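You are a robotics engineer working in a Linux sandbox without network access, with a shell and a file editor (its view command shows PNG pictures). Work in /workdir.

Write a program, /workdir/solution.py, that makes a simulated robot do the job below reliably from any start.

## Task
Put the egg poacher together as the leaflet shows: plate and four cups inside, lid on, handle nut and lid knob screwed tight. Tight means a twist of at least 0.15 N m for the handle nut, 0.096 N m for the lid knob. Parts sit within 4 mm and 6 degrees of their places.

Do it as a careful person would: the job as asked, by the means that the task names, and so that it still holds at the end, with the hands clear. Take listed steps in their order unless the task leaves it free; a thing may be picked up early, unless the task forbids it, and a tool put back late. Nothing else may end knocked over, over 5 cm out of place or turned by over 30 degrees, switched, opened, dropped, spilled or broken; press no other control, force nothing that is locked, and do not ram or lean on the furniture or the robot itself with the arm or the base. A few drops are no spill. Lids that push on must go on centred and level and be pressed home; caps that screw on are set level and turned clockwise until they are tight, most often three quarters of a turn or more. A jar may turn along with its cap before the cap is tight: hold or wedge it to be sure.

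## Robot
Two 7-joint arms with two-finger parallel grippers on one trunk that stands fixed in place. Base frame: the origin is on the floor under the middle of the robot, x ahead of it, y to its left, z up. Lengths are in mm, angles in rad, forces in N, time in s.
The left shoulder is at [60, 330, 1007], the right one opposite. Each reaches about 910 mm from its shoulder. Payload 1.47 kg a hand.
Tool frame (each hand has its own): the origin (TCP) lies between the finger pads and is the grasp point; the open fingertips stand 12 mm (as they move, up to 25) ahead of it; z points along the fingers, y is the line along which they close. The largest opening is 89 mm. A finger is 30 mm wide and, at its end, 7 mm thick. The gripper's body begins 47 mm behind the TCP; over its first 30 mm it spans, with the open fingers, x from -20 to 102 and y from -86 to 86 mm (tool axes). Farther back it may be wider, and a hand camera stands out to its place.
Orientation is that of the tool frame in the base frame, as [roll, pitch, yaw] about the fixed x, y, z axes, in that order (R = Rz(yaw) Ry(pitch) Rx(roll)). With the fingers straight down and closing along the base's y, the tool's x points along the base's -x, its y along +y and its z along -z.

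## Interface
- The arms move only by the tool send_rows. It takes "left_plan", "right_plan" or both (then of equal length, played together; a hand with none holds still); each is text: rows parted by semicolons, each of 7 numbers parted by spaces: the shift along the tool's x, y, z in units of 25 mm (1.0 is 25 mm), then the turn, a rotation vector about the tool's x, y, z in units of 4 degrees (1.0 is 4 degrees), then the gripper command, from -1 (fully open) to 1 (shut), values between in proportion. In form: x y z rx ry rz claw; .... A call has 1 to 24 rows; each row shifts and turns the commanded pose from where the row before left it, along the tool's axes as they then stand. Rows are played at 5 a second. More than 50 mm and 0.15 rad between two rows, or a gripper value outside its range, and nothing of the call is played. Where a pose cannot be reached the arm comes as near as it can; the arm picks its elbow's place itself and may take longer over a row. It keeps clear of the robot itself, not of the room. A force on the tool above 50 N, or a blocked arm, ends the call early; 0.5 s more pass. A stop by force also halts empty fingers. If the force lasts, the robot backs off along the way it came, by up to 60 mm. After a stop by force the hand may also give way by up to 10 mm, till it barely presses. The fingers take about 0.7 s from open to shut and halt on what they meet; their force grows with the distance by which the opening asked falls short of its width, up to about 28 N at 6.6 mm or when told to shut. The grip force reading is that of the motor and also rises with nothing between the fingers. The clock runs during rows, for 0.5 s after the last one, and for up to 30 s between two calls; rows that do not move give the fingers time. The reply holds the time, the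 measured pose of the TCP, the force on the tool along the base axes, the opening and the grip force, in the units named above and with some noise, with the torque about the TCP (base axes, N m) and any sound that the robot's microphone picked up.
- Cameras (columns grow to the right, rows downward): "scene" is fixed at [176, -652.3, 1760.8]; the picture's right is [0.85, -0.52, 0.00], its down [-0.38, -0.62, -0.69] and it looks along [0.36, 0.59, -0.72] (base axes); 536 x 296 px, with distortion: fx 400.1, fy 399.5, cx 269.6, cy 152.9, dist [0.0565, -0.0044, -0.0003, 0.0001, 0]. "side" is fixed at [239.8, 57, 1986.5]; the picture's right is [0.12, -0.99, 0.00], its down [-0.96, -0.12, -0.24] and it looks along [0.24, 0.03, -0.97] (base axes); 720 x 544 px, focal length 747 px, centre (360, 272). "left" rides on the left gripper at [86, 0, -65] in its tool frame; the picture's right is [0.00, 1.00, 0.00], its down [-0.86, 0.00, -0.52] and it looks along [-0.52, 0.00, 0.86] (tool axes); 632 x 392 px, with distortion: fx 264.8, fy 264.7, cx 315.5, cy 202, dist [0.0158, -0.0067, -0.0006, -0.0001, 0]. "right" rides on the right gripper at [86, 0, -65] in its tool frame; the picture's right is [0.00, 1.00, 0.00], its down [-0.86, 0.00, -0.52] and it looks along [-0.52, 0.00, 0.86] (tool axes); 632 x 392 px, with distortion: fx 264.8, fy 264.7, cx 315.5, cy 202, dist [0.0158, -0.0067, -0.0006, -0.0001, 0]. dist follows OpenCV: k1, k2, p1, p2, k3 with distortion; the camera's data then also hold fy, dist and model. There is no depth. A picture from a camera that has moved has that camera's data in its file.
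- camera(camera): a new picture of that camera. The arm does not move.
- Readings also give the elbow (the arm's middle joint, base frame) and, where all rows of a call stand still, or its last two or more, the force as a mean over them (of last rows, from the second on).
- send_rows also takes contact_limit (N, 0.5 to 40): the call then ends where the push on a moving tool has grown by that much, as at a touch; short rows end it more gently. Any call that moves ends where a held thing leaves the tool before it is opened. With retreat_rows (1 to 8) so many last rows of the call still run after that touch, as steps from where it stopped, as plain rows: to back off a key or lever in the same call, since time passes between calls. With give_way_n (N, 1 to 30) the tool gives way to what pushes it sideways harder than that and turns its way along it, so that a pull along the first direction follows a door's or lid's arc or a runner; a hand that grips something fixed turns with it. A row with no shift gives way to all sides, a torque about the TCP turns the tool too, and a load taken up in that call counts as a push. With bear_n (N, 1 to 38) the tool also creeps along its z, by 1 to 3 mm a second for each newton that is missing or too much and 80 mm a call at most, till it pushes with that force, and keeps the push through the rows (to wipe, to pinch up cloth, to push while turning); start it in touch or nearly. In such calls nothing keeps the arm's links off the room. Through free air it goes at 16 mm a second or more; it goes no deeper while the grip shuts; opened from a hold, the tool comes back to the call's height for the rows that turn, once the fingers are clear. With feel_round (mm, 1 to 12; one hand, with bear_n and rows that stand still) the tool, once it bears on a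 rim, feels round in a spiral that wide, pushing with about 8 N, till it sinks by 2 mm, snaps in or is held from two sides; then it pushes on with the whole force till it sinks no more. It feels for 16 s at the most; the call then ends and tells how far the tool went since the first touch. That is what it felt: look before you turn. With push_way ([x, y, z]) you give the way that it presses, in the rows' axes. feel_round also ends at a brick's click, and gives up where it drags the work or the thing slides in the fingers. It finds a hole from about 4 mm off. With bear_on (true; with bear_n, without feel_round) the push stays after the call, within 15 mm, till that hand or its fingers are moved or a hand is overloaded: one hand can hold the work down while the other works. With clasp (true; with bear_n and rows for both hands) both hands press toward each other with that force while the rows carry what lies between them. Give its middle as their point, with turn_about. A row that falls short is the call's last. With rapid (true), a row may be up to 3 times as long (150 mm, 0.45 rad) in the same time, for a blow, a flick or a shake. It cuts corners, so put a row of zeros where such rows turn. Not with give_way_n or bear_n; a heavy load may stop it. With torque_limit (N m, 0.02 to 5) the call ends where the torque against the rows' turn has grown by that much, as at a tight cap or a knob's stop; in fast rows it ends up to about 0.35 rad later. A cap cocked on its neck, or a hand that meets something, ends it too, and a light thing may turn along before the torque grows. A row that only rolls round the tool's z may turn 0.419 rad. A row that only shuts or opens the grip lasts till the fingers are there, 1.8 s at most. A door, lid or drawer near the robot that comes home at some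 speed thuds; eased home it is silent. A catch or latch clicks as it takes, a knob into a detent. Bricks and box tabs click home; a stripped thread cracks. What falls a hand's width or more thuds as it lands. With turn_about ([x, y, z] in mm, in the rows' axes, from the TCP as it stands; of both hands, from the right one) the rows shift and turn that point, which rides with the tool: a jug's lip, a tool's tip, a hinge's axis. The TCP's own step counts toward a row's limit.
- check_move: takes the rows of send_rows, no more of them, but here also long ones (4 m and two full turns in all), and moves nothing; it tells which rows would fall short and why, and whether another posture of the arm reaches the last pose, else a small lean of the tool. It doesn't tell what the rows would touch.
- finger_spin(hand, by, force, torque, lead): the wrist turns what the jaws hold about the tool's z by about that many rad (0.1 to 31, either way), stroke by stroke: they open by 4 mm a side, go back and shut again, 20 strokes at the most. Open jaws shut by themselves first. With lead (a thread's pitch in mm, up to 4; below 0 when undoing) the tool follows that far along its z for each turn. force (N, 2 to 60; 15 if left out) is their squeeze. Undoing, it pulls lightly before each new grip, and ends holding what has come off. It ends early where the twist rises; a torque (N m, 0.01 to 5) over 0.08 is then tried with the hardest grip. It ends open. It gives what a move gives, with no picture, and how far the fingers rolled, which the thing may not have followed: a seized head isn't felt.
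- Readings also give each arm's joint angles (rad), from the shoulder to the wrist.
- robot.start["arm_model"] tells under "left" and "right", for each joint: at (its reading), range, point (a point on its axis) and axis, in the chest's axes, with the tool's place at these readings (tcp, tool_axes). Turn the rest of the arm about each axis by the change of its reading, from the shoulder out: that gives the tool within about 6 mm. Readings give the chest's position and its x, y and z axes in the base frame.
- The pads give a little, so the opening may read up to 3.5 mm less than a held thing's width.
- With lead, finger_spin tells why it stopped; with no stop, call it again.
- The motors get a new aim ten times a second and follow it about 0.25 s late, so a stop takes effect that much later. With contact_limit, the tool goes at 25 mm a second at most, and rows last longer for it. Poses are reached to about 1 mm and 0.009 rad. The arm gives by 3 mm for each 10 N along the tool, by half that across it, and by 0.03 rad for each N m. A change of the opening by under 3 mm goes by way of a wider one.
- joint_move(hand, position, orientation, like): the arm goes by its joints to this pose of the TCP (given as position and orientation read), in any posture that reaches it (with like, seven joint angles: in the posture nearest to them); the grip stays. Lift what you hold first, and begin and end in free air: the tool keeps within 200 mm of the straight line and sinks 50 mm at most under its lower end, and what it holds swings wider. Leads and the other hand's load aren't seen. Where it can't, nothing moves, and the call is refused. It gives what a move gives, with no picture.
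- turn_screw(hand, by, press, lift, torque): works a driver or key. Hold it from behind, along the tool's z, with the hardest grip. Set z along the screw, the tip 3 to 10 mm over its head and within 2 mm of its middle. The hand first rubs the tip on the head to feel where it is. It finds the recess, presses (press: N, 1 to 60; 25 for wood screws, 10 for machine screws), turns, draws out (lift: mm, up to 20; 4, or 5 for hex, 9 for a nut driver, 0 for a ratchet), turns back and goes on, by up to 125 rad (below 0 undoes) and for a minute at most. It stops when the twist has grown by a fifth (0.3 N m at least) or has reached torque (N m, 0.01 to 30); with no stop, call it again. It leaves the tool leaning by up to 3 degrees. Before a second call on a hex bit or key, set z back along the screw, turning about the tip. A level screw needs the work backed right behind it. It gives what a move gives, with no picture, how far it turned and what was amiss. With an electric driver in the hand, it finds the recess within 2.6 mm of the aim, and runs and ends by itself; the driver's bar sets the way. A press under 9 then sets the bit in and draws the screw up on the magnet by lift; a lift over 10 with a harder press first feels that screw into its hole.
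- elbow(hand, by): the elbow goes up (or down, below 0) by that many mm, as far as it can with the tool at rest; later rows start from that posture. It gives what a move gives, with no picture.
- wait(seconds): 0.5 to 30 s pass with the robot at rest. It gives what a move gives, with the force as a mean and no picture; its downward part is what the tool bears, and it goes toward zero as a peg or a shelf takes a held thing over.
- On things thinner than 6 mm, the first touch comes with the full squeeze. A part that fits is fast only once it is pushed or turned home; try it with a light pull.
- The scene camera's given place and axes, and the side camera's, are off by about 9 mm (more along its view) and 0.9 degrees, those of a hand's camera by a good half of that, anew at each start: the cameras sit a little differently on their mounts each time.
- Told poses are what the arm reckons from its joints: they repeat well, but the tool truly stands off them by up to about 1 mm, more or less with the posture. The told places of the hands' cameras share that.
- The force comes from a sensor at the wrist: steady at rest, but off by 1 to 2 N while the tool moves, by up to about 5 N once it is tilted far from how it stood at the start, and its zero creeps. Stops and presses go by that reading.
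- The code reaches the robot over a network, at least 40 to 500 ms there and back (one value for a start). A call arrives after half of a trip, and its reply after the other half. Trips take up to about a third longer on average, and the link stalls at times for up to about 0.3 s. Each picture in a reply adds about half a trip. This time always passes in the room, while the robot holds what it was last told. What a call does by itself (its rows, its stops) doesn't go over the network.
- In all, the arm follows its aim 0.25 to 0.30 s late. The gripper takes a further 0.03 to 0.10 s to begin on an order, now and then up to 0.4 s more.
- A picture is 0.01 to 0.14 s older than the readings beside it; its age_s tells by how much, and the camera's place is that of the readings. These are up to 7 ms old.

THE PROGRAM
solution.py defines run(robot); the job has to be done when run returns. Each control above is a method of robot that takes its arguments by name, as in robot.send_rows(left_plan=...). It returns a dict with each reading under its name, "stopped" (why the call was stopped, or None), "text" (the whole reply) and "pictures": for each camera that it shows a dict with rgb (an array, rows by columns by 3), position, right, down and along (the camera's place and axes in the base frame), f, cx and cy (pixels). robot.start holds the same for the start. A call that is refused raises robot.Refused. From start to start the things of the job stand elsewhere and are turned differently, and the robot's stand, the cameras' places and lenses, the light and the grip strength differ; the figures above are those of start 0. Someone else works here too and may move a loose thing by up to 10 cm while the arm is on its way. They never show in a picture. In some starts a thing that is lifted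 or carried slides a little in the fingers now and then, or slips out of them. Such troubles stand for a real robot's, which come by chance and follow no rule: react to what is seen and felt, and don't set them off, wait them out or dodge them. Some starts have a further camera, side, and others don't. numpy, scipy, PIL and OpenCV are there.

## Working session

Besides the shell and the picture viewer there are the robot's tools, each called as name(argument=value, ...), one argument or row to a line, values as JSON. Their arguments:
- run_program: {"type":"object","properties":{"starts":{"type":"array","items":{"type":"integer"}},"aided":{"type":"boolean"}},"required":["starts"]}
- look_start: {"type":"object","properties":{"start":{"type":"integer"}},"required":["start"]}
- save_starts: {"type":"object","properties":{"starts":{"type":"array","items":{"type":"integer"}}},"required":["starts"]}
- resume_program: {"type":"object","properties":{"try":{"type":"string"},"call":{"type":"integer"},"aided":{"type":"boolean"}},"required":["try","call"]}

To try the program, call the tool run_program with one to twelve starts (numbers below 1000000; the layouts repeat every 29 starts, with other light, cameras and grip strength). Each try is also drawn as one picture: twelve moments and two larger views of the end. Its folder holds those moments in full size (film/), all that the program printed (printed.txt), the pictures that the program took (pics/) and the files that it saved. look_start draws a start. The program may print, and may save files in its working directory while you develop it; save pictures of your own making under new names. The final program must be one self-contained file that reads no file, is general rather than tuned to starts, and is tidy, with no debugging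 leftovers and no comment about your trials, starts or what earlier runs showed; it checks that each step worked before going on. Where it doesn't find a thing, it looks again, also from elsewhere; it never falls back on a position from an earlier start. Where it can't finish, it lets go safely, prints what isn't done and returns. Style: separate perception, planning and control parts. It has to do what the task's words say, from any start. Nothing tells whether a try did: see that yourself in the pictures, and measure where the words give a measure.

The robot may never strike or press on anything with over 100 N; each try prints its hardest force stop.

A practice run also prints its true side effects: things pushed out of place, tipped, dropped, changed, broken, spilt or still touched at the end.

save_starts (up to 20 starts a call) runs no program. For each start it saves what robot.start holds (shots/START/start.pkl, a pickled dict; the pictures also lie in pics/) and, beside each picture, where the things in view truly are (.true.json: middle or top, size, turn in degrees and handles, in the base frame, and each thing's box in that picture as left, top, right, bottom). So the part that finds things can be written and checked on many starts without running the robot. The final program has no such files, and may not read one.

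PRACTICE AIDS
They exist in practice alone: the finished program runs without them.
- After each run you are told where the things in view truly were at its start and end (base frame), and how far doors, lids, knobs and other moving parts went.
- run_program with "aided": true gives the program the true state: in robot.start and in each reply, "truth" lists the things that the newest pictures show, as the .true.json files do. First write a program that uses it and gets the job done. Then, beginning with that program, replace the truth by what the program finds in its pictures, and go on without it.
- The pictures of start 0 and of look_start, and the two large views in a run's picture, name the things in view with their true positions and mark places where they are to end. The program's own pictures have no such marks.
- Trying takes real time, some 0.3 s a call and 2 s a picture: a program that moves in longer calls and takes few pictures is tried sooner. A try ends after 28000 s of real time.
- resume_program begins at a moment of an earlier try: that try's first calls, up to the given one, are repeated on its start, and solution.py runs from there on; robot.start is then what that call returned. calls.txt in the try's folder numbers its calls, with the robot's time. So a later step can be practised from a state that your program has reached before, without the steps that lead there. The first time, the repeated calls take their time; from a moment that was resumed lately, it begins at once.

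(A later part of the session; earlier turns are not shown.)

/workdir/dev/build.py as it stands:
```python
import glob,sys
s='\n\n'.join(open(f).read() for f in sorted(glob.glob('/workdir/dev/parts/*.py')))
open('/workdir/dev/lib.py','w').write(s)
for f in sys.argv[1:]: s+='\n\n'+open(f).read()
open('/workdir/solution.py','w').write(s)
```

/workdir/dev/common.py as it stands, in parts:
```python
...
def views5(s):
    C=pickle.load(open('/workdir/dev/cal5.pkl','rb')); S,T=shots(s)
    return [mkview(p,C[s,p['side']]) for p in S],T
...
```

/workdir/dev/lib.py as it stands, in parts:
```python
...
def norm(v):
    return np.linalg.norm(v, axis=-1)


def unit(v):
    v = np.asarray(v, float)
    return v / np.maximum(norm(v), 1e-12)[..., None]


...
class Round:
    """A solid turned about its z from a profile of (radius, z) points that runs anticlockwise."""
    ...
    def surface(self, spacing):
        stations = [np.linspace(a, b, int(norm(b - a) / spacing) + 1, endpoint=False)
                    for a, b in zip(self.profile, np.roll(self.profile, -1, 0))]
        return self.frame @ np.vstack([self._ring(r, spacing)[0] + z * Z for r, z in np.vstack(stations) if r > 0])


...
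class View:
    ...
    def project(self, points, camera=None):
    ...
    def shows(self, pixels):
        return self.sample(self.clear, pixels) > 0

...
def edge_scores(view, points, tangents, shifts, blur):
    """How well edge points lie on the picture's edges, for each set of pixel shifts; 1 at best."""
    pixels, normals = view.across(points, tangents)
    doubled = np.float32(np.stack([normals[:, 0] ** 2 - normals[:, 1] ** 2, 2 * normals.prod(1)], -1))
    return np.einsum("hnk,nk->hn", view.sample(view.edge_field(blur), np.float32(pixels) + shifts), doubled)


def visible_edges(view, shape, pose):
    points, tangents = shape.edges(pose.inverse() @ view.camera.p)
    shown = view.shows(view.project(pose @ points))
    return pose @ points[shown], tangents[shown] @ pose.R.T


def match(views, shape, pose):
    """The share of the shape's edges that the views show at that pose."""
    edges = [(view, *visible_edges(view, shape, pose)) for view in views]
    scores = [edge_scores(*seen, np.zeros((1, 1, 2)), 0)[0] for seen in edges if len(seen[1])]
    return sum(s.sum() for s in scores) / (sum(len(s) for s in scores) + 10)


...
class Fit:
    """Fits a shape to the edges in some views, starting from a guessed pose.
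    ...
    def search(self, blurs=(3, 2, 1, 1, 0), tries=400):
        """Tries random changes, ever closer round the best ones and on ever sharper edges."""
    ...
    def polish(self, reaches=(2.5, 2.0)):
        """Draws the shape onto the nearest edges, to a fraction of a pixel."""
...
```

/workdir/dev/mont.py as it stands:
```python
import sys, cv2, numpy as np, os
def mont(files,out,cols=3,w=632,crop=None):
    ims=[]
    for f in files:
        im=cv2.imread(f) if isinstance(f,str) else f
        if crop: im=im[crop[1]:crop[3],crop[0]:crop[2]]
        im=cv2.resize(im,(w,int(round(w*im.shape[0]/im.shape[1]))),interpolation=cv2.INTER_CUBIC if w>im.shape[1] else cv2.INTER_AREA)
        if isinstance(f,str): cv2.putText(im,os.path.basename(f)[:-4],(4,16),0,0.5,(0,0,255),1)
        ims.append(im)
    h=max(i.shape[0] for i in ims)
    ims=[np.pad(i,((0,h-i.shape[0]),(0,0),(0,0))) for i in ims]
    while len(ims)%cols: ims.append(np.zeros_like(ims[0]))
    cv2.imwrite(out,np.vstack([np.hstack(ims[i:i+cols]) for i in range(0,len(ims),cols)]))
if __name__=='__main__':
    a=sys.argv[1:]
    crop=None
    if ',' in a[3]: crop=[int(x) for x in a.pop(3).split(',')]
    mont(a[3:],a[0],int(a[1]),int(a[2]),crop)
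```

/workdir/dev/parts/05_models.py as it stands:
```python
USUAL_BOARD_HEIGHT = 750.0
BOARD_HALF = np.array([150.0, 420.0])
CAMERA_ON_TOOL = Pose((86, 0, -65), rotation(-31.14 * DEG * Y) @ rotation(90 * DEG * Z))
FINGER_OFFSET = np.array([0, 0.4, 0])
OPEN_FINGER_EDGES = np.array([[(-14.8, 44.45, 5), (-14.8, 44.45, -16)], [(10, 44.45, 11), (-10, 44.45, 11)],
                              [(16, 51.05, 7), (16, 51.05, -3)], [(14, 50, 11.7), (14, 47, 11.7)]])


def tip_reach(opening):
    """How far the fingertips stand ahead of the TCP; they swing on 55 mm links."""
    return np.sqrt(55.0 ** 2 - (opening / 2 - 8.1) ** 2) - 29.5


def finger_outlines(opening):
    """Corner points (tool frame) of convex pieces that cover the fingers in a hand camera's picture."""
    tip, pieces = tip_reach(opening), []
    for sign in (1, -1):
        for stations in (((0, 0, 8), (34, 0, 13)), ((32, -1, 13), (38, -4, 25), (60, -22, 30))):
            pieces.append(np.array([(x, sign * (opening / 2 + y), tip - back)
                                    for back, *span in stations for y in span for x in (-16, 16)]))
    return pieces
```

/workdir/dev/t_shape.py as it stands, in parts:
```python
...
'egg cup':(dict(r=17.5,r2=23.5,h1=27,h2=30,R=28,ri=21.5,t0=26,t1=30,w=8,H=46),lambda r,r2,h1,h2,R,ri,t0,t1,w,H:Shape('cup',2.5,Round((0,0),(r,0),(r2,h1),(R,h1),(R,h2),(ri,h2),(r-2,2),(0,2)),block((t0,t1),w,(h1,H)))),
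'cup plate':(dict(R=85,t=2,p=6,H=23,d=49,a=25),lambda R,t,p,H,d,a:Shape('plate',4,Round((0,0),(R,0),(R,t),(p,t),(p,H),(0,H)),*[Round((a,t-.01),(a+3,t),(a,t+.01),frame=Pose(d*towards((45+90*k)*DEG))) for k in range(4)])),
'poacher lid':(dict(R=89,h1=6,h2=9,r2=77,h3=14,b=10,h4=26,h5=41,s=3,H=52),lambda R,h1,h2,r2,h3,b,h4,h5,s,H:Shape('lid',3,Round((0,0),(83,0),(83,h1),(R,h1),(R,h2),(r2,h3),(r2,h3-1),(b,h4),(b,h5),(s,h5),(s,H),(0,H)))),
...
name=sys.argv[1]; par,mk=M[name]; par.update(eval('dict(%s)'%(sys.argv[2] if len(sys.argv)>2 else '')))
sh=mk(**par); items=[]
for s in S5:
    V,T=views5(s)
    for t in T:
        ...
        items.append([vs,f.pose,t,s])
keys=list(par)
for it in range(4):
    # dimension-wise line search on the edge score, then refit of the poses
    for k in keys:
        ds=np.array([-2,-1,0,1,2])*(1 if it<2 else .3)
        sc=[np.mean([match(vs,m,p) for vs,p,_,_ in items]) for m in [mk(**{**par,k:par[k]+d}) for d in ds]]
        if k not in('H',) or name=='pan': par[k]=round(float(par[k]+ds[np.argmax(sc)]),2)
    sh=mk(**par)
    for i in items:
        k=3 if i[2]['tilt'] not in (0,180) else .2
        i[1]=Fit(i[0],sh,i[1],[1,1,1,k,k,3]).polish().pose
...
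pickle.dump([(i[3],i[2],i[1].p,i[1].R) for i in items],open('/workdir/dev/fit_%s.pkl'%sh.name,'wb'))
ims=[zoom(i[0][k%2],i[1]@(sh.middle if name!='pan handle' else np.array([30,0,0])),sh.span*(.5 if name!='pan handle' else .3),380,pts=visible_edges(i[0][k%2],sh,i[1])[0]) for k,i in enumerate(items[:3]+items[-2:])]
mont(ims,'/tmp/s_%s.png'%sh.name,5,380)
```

View /tmp/a.png

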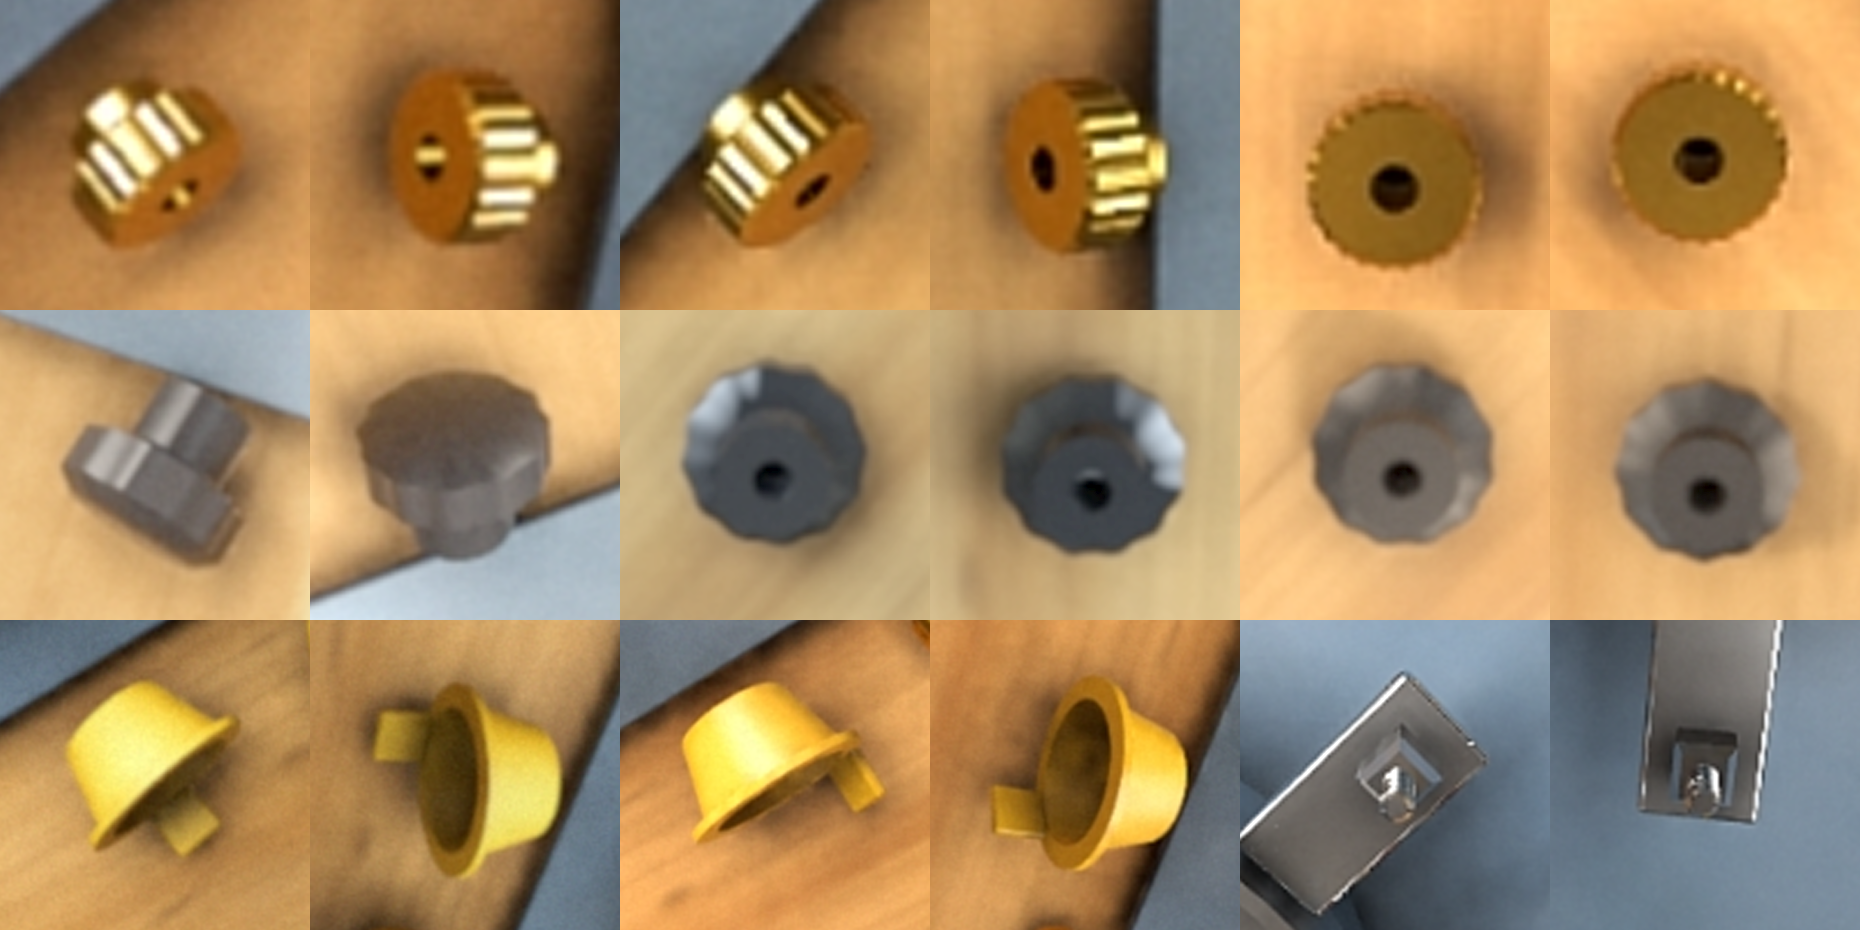

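View /tmp/b.png

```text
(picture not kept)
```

```bash
cd /workdir/dev; export OMP_NUM_THREADS=1 OPENBLAS_NUM_THREADS=1; sed -i 's/(10, 44.45, 9.3), (-10, 44.45, 9.3)/(10, 44.45, 11), (-10, 44.45, 11)/; s/(14, 50, 10), (14, 47, 10)/(14, 50, 11.7), (14, 47, 11.7)/' parts/05_models.py; python3 build.py; python3 t_fing.py | tail -3
python3 - <<'E'
s=open('t_shape.py').read()
s=s.replace("keys=list(par)\n","""keys=list(par)
def tot(vs,m,p): return sum((edge_scores(v,*e,np.zeros((1,1,2)),0)-.15).sum() for v in vs for e in [visible_edges(v,m,p)] if len(e[0]))
extra=[]
for vs,p,t,s in items[:12]:
    V,T=views5(s); c=p@sh.middle
    V=[v for v in V if v.side==vs[0].side and v.shows(v.project(p@sh.surface[::7])).mean()>.9 and norm(v.camera.p-c)<330 and unit(v.camera.p-c)[2]<.88]
    V.sort(key=lambda v:unit(v.camera.p-c)[2])
    for v in V[:2]: extra.append([[v],Fit([v],sh,p,[.7,.7,.3,0,0,0]).search((1,0)).polish().pose])
print(len(items),len(extra))
""")
s=s.replace("np.mean([match(vs,m,p) for vs,p,_,_ in items])","np.mean([tot(i[0],m,i[1]) for i in items+extra])").replace("np.array([-2,-1,0,1,2])*(1 if it<2 else .3)","np.array([0,-2,-1,1,2])*(.7 if it<2 else .25)")
s=s.replace("Round((a,t-.01),(a+3,t),(a,t+.01),","Round((a,t-.01),(a+.01,t),(a,t+.01),")
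s=s.replace("    sh=mk(**par)\n    for i in items","    sh=mk(**par)\n    for i in extra: i[1]=Fit(i[0],sh,i[1],[.5,.5,.2,0,0,0]).polish().pose\n    for i in items")
s=s.replace("i[0][k%2]","i[0][k%len(i[0])]").replace("items[:3]+items[-2:]","items[:2]+extra[:6:2]")
open('t_shape.py','w').write(s)
E
time (printf '%s\n' pan 'pan handle' 'poacher lid' 'handle nut' 'lid knob' 'egg cup' 'cup plate'  | xargs -P2 -I{} python3 t_shape.py {}); python3 mont.py /tmp/a.png 1 1700 /tmp/s_{nut,knob,cup,handle,lid,pan}.png
```

```text
28 l [-0.12 -0.72  0.45 -0.41  1.52  0.63 -0.42 -0.35] [ 0.31 -1.71 -1.72] 0.11
28 r [-0.28 -0.57  0.45 -0.32  1.52  0.66 -0.36 -0.37] [-0.38  1.42 -1.06] 0.08
[-0.08 -0.58  0.49 -0.36  1.71  0.71 -0.34 -0.33] [0.12 0.09 0.04 0.06 0.13 0.05 0.07 0.11]
10 8
pan handle {'e': 12.75, 'a': 6.15, 'c': 7.75, 'z0': -7.3, 'z1': 7.75, 'n': 7.95, 'n0': -3.35, 'n1': 4.55, 'x0': 37.9, 'x1': 46.35, 'x2': 160.5, 'x3': 168.0, 'ra': 8.3, 'rb': 11.6, 'rc': 11.6, 'rd': 7.75}
scores [0.51 0.53 0.48 0.54 0.43 0.43 0.57 0.54 0.56 0.56]
centre err [ 0.3  -0.17 -0.35] [0.69 0.49 0.72]
10 5
poacher lid {'R': 90.65, 'h1': 9.8, 'h2': 10.6, 'r2': 79.6, 'h3': 10.2, 'b': 10.25, 'h4': 23.65, 'h5': 39.55, 's': 3.0, 'H': 52}
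scores [0.67 0.43 0.33 0.51 0.4  0.62 0.73 0.57 0.36 0.57]
centre err [-0.27  1.04 -0.45] [1.18 1.08 0.55]
10 13
handle nut {'r': 8.4, 'h1': 7.35, 'h2': 5.8, 'R': 11.15, 'H': 15, 'a': 2.75}
scores [0.5  0.32 0.66 0.36 0.56 0.48 0.77 0.57 0.58 0.62]
centre err [0.44 0.52 0.25] [0.69 1.15 0.5 ]
10 10
lid knob {'r': 11.0, 'h1': 13.75, 'h2': 17.0, 'R': 19.1, 'h3': 25.6, 'a': 3.25}
scores [0.56 0.56 0.56 0.48 0.49 0.52 0.52 0.58 0.34 0.58]
centre err [-0.46  0.64 -0.84] [1.16 1.22 0.98]
7 8
egg cup {'r': 17.5, 'r2': 22.1, 'h1': 27.0, 'h2': 29.5, 'R': 29.2, 'ri': 22.0, 't0': 26.5, 't1': 27.15, 'w': 8.75, 'H': 46}
scores [0.64 0.46 0.47 0.44 0.46 0.48 0.48]
centre err [ 0.73 -0.32  0.14] [0.67 1.   0.91]
10 0
pan {'r0': 80.6, 'h1': 48.8, 'R': 90.45, 'H': 74.35, 'ri': 86.25, 'rl': 80.15, 'h2': 48.65, 'e': 141.7, 'w': 11.25, 'z0': 58.95, 'z1': 60.9, 'c': 128.25, 'b': 6.0, 'z2': 74.6, 'z3': 89.9}
scores [0.53 0.46 0.51 0.49 0.53 0.51 0.49 0.55 0.51 0.52]
centre err [ 0.24  0.52 -0.46] [0.57 0.74 0.4 ]
10 2
cup plate {'R': 85.0, 't': 2.0, 'p': 6.0, 'H': 23, 'd': 49.0, 'a': 25.7}
scores [0.65 0.58 0.75 0.69 0.71 0.63 0.72 0.7  0.64 0.74]
centre err [-0.35  0.93 -0.82] [1.33 1.05 0.72]
real	1m55.842s
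user	3m35.119s
sys	0m3.538s
```

View /tmp/a.png

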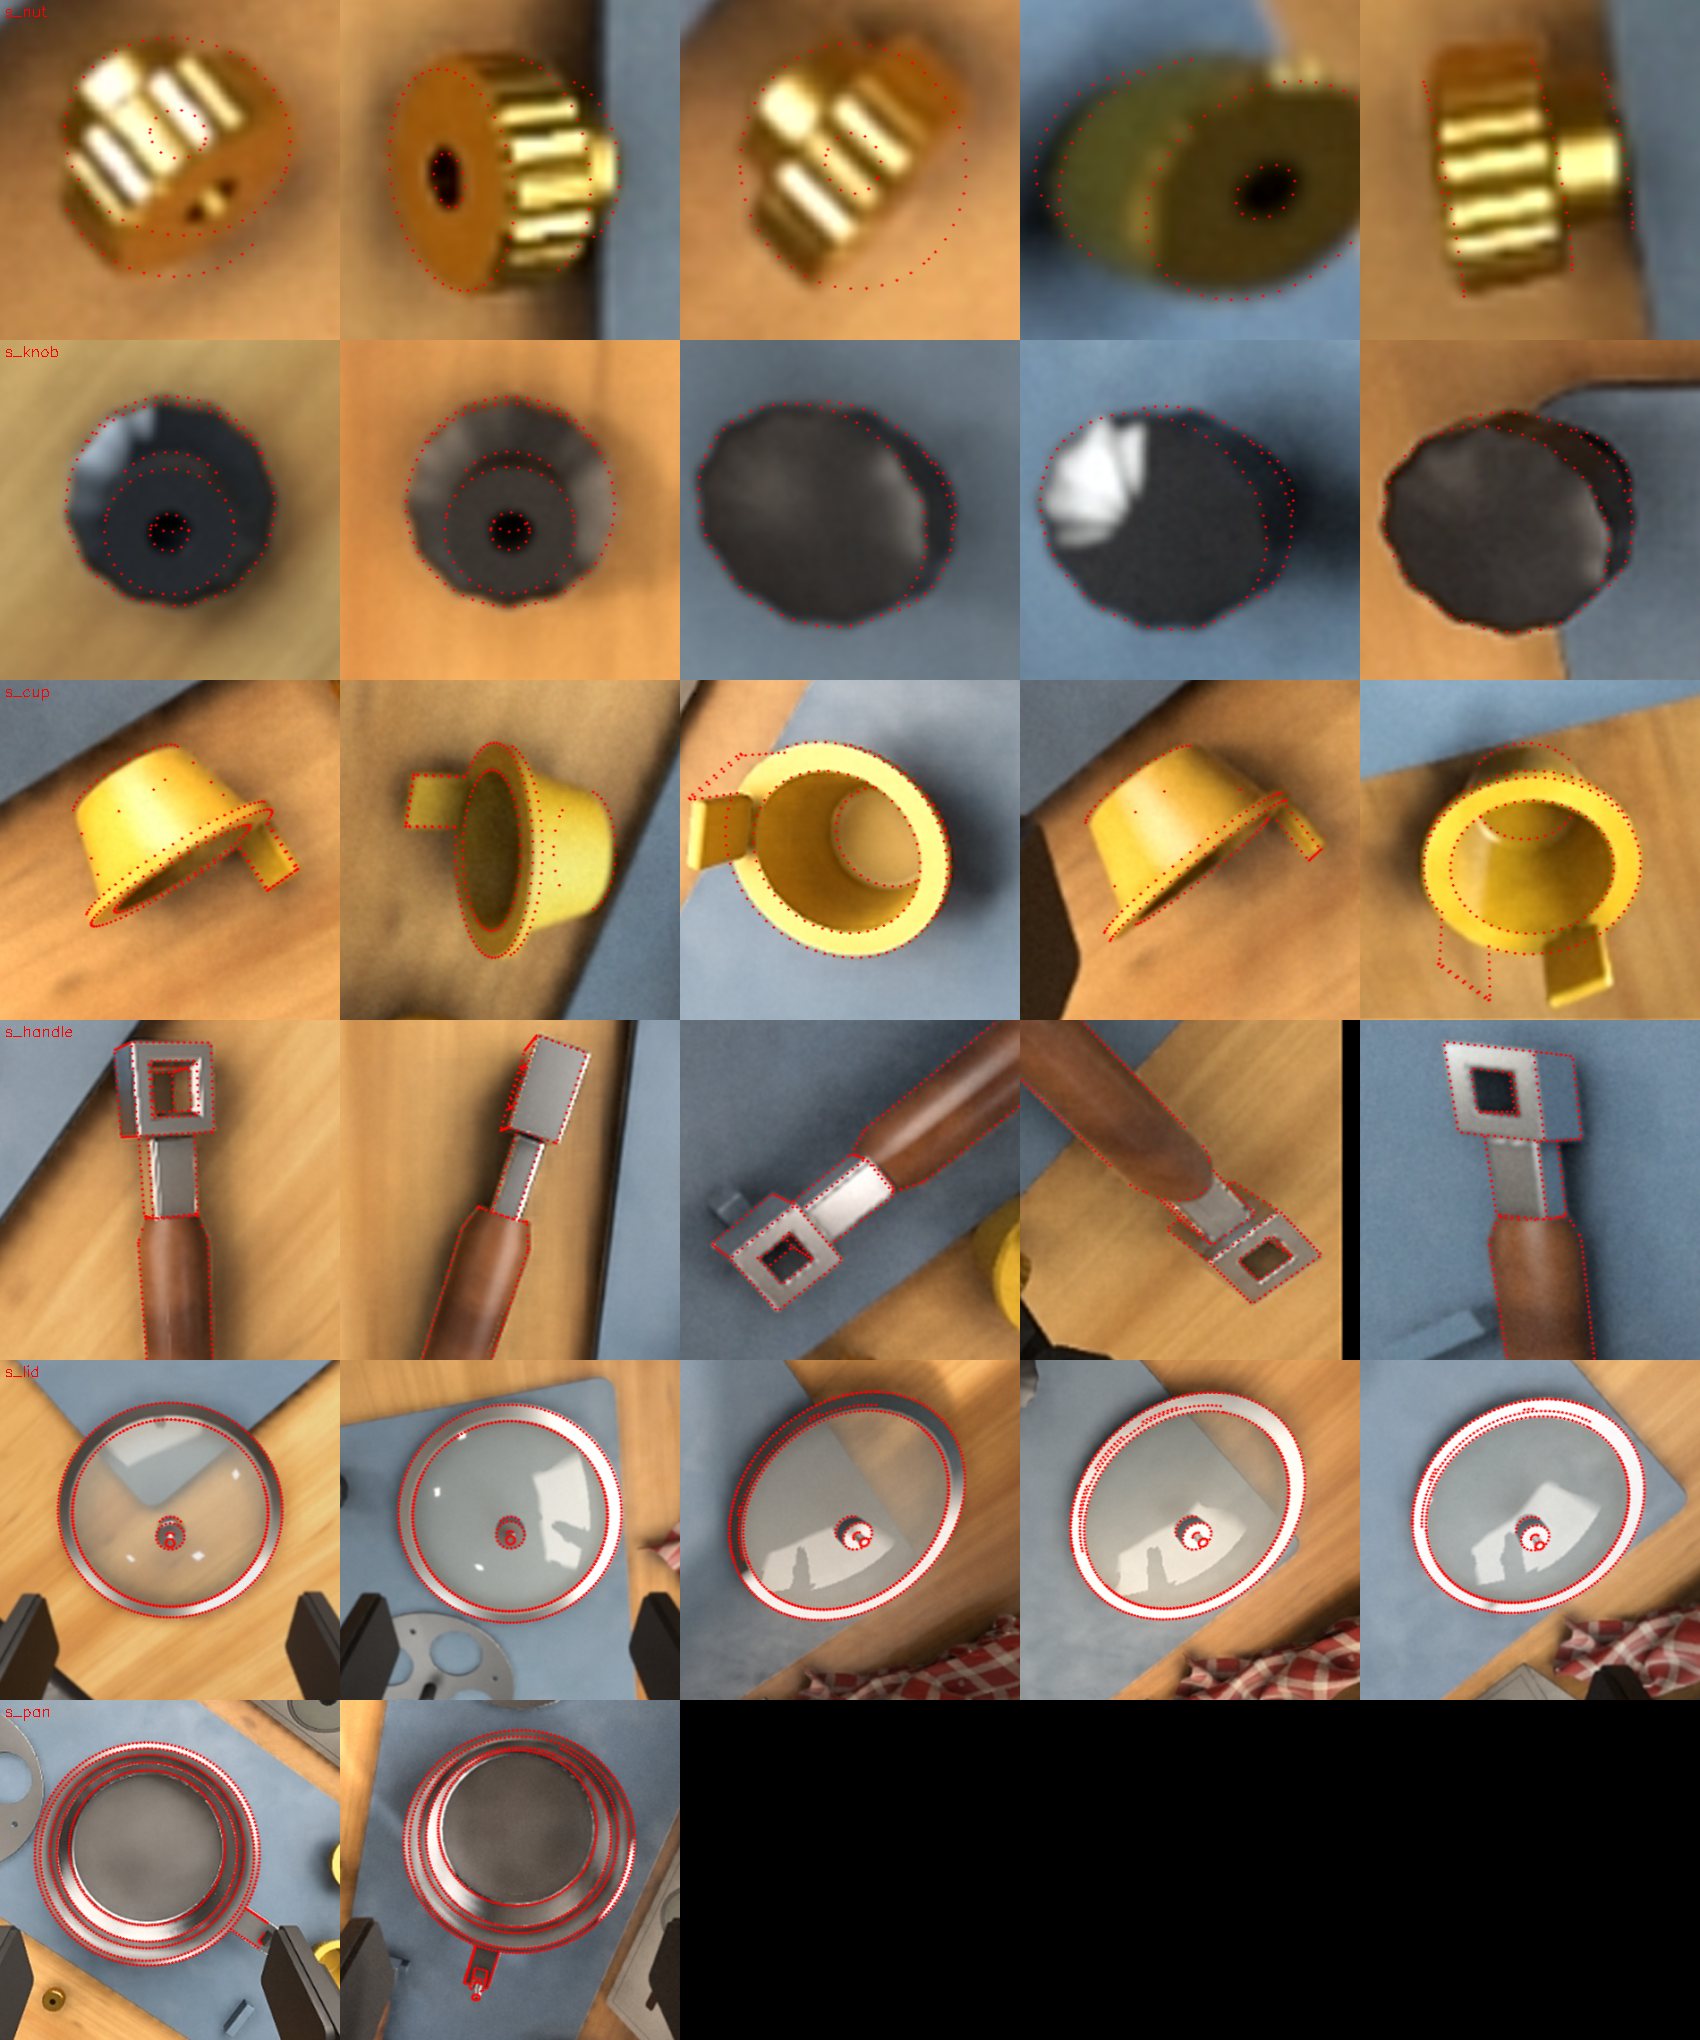

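```bash
cd /workdir; ls; ls dev dev/parts dev/exp; wc -l dev/parts/*
```

```text
dev
pics
runs
shots
solution.py
start0
dev:
build.py
cal0.pkl
cal5.pkl
cam.py
common.py
edge0.py
exp
fit_cup.pkl
fit_handle.pkl
fit_knob.pkl
fit_lid.pkl
fit_nut.pkl
fit_pan.pkl
fit_plate.pkl
lib.py
mont.py
parts
t_cal.py
t_fing.py
t_shape.py

dev/exp:
e1.py
util.py

dev/parts:
00_head.py
04_solids.py
05_models.py
10_view.py
11_fit.py
20_kin.py
30_control.py
  109 dev/parts/00_head.py
  106 dev/parts/04_solids.py
   21 dev/parts/05_models.py
  187 dev/parts/10_view.py
   95 dev/parts/11_fit.py
   57 dev/parts/20_kin.py
   95 dev/parts/30_control.py
  670 total
```

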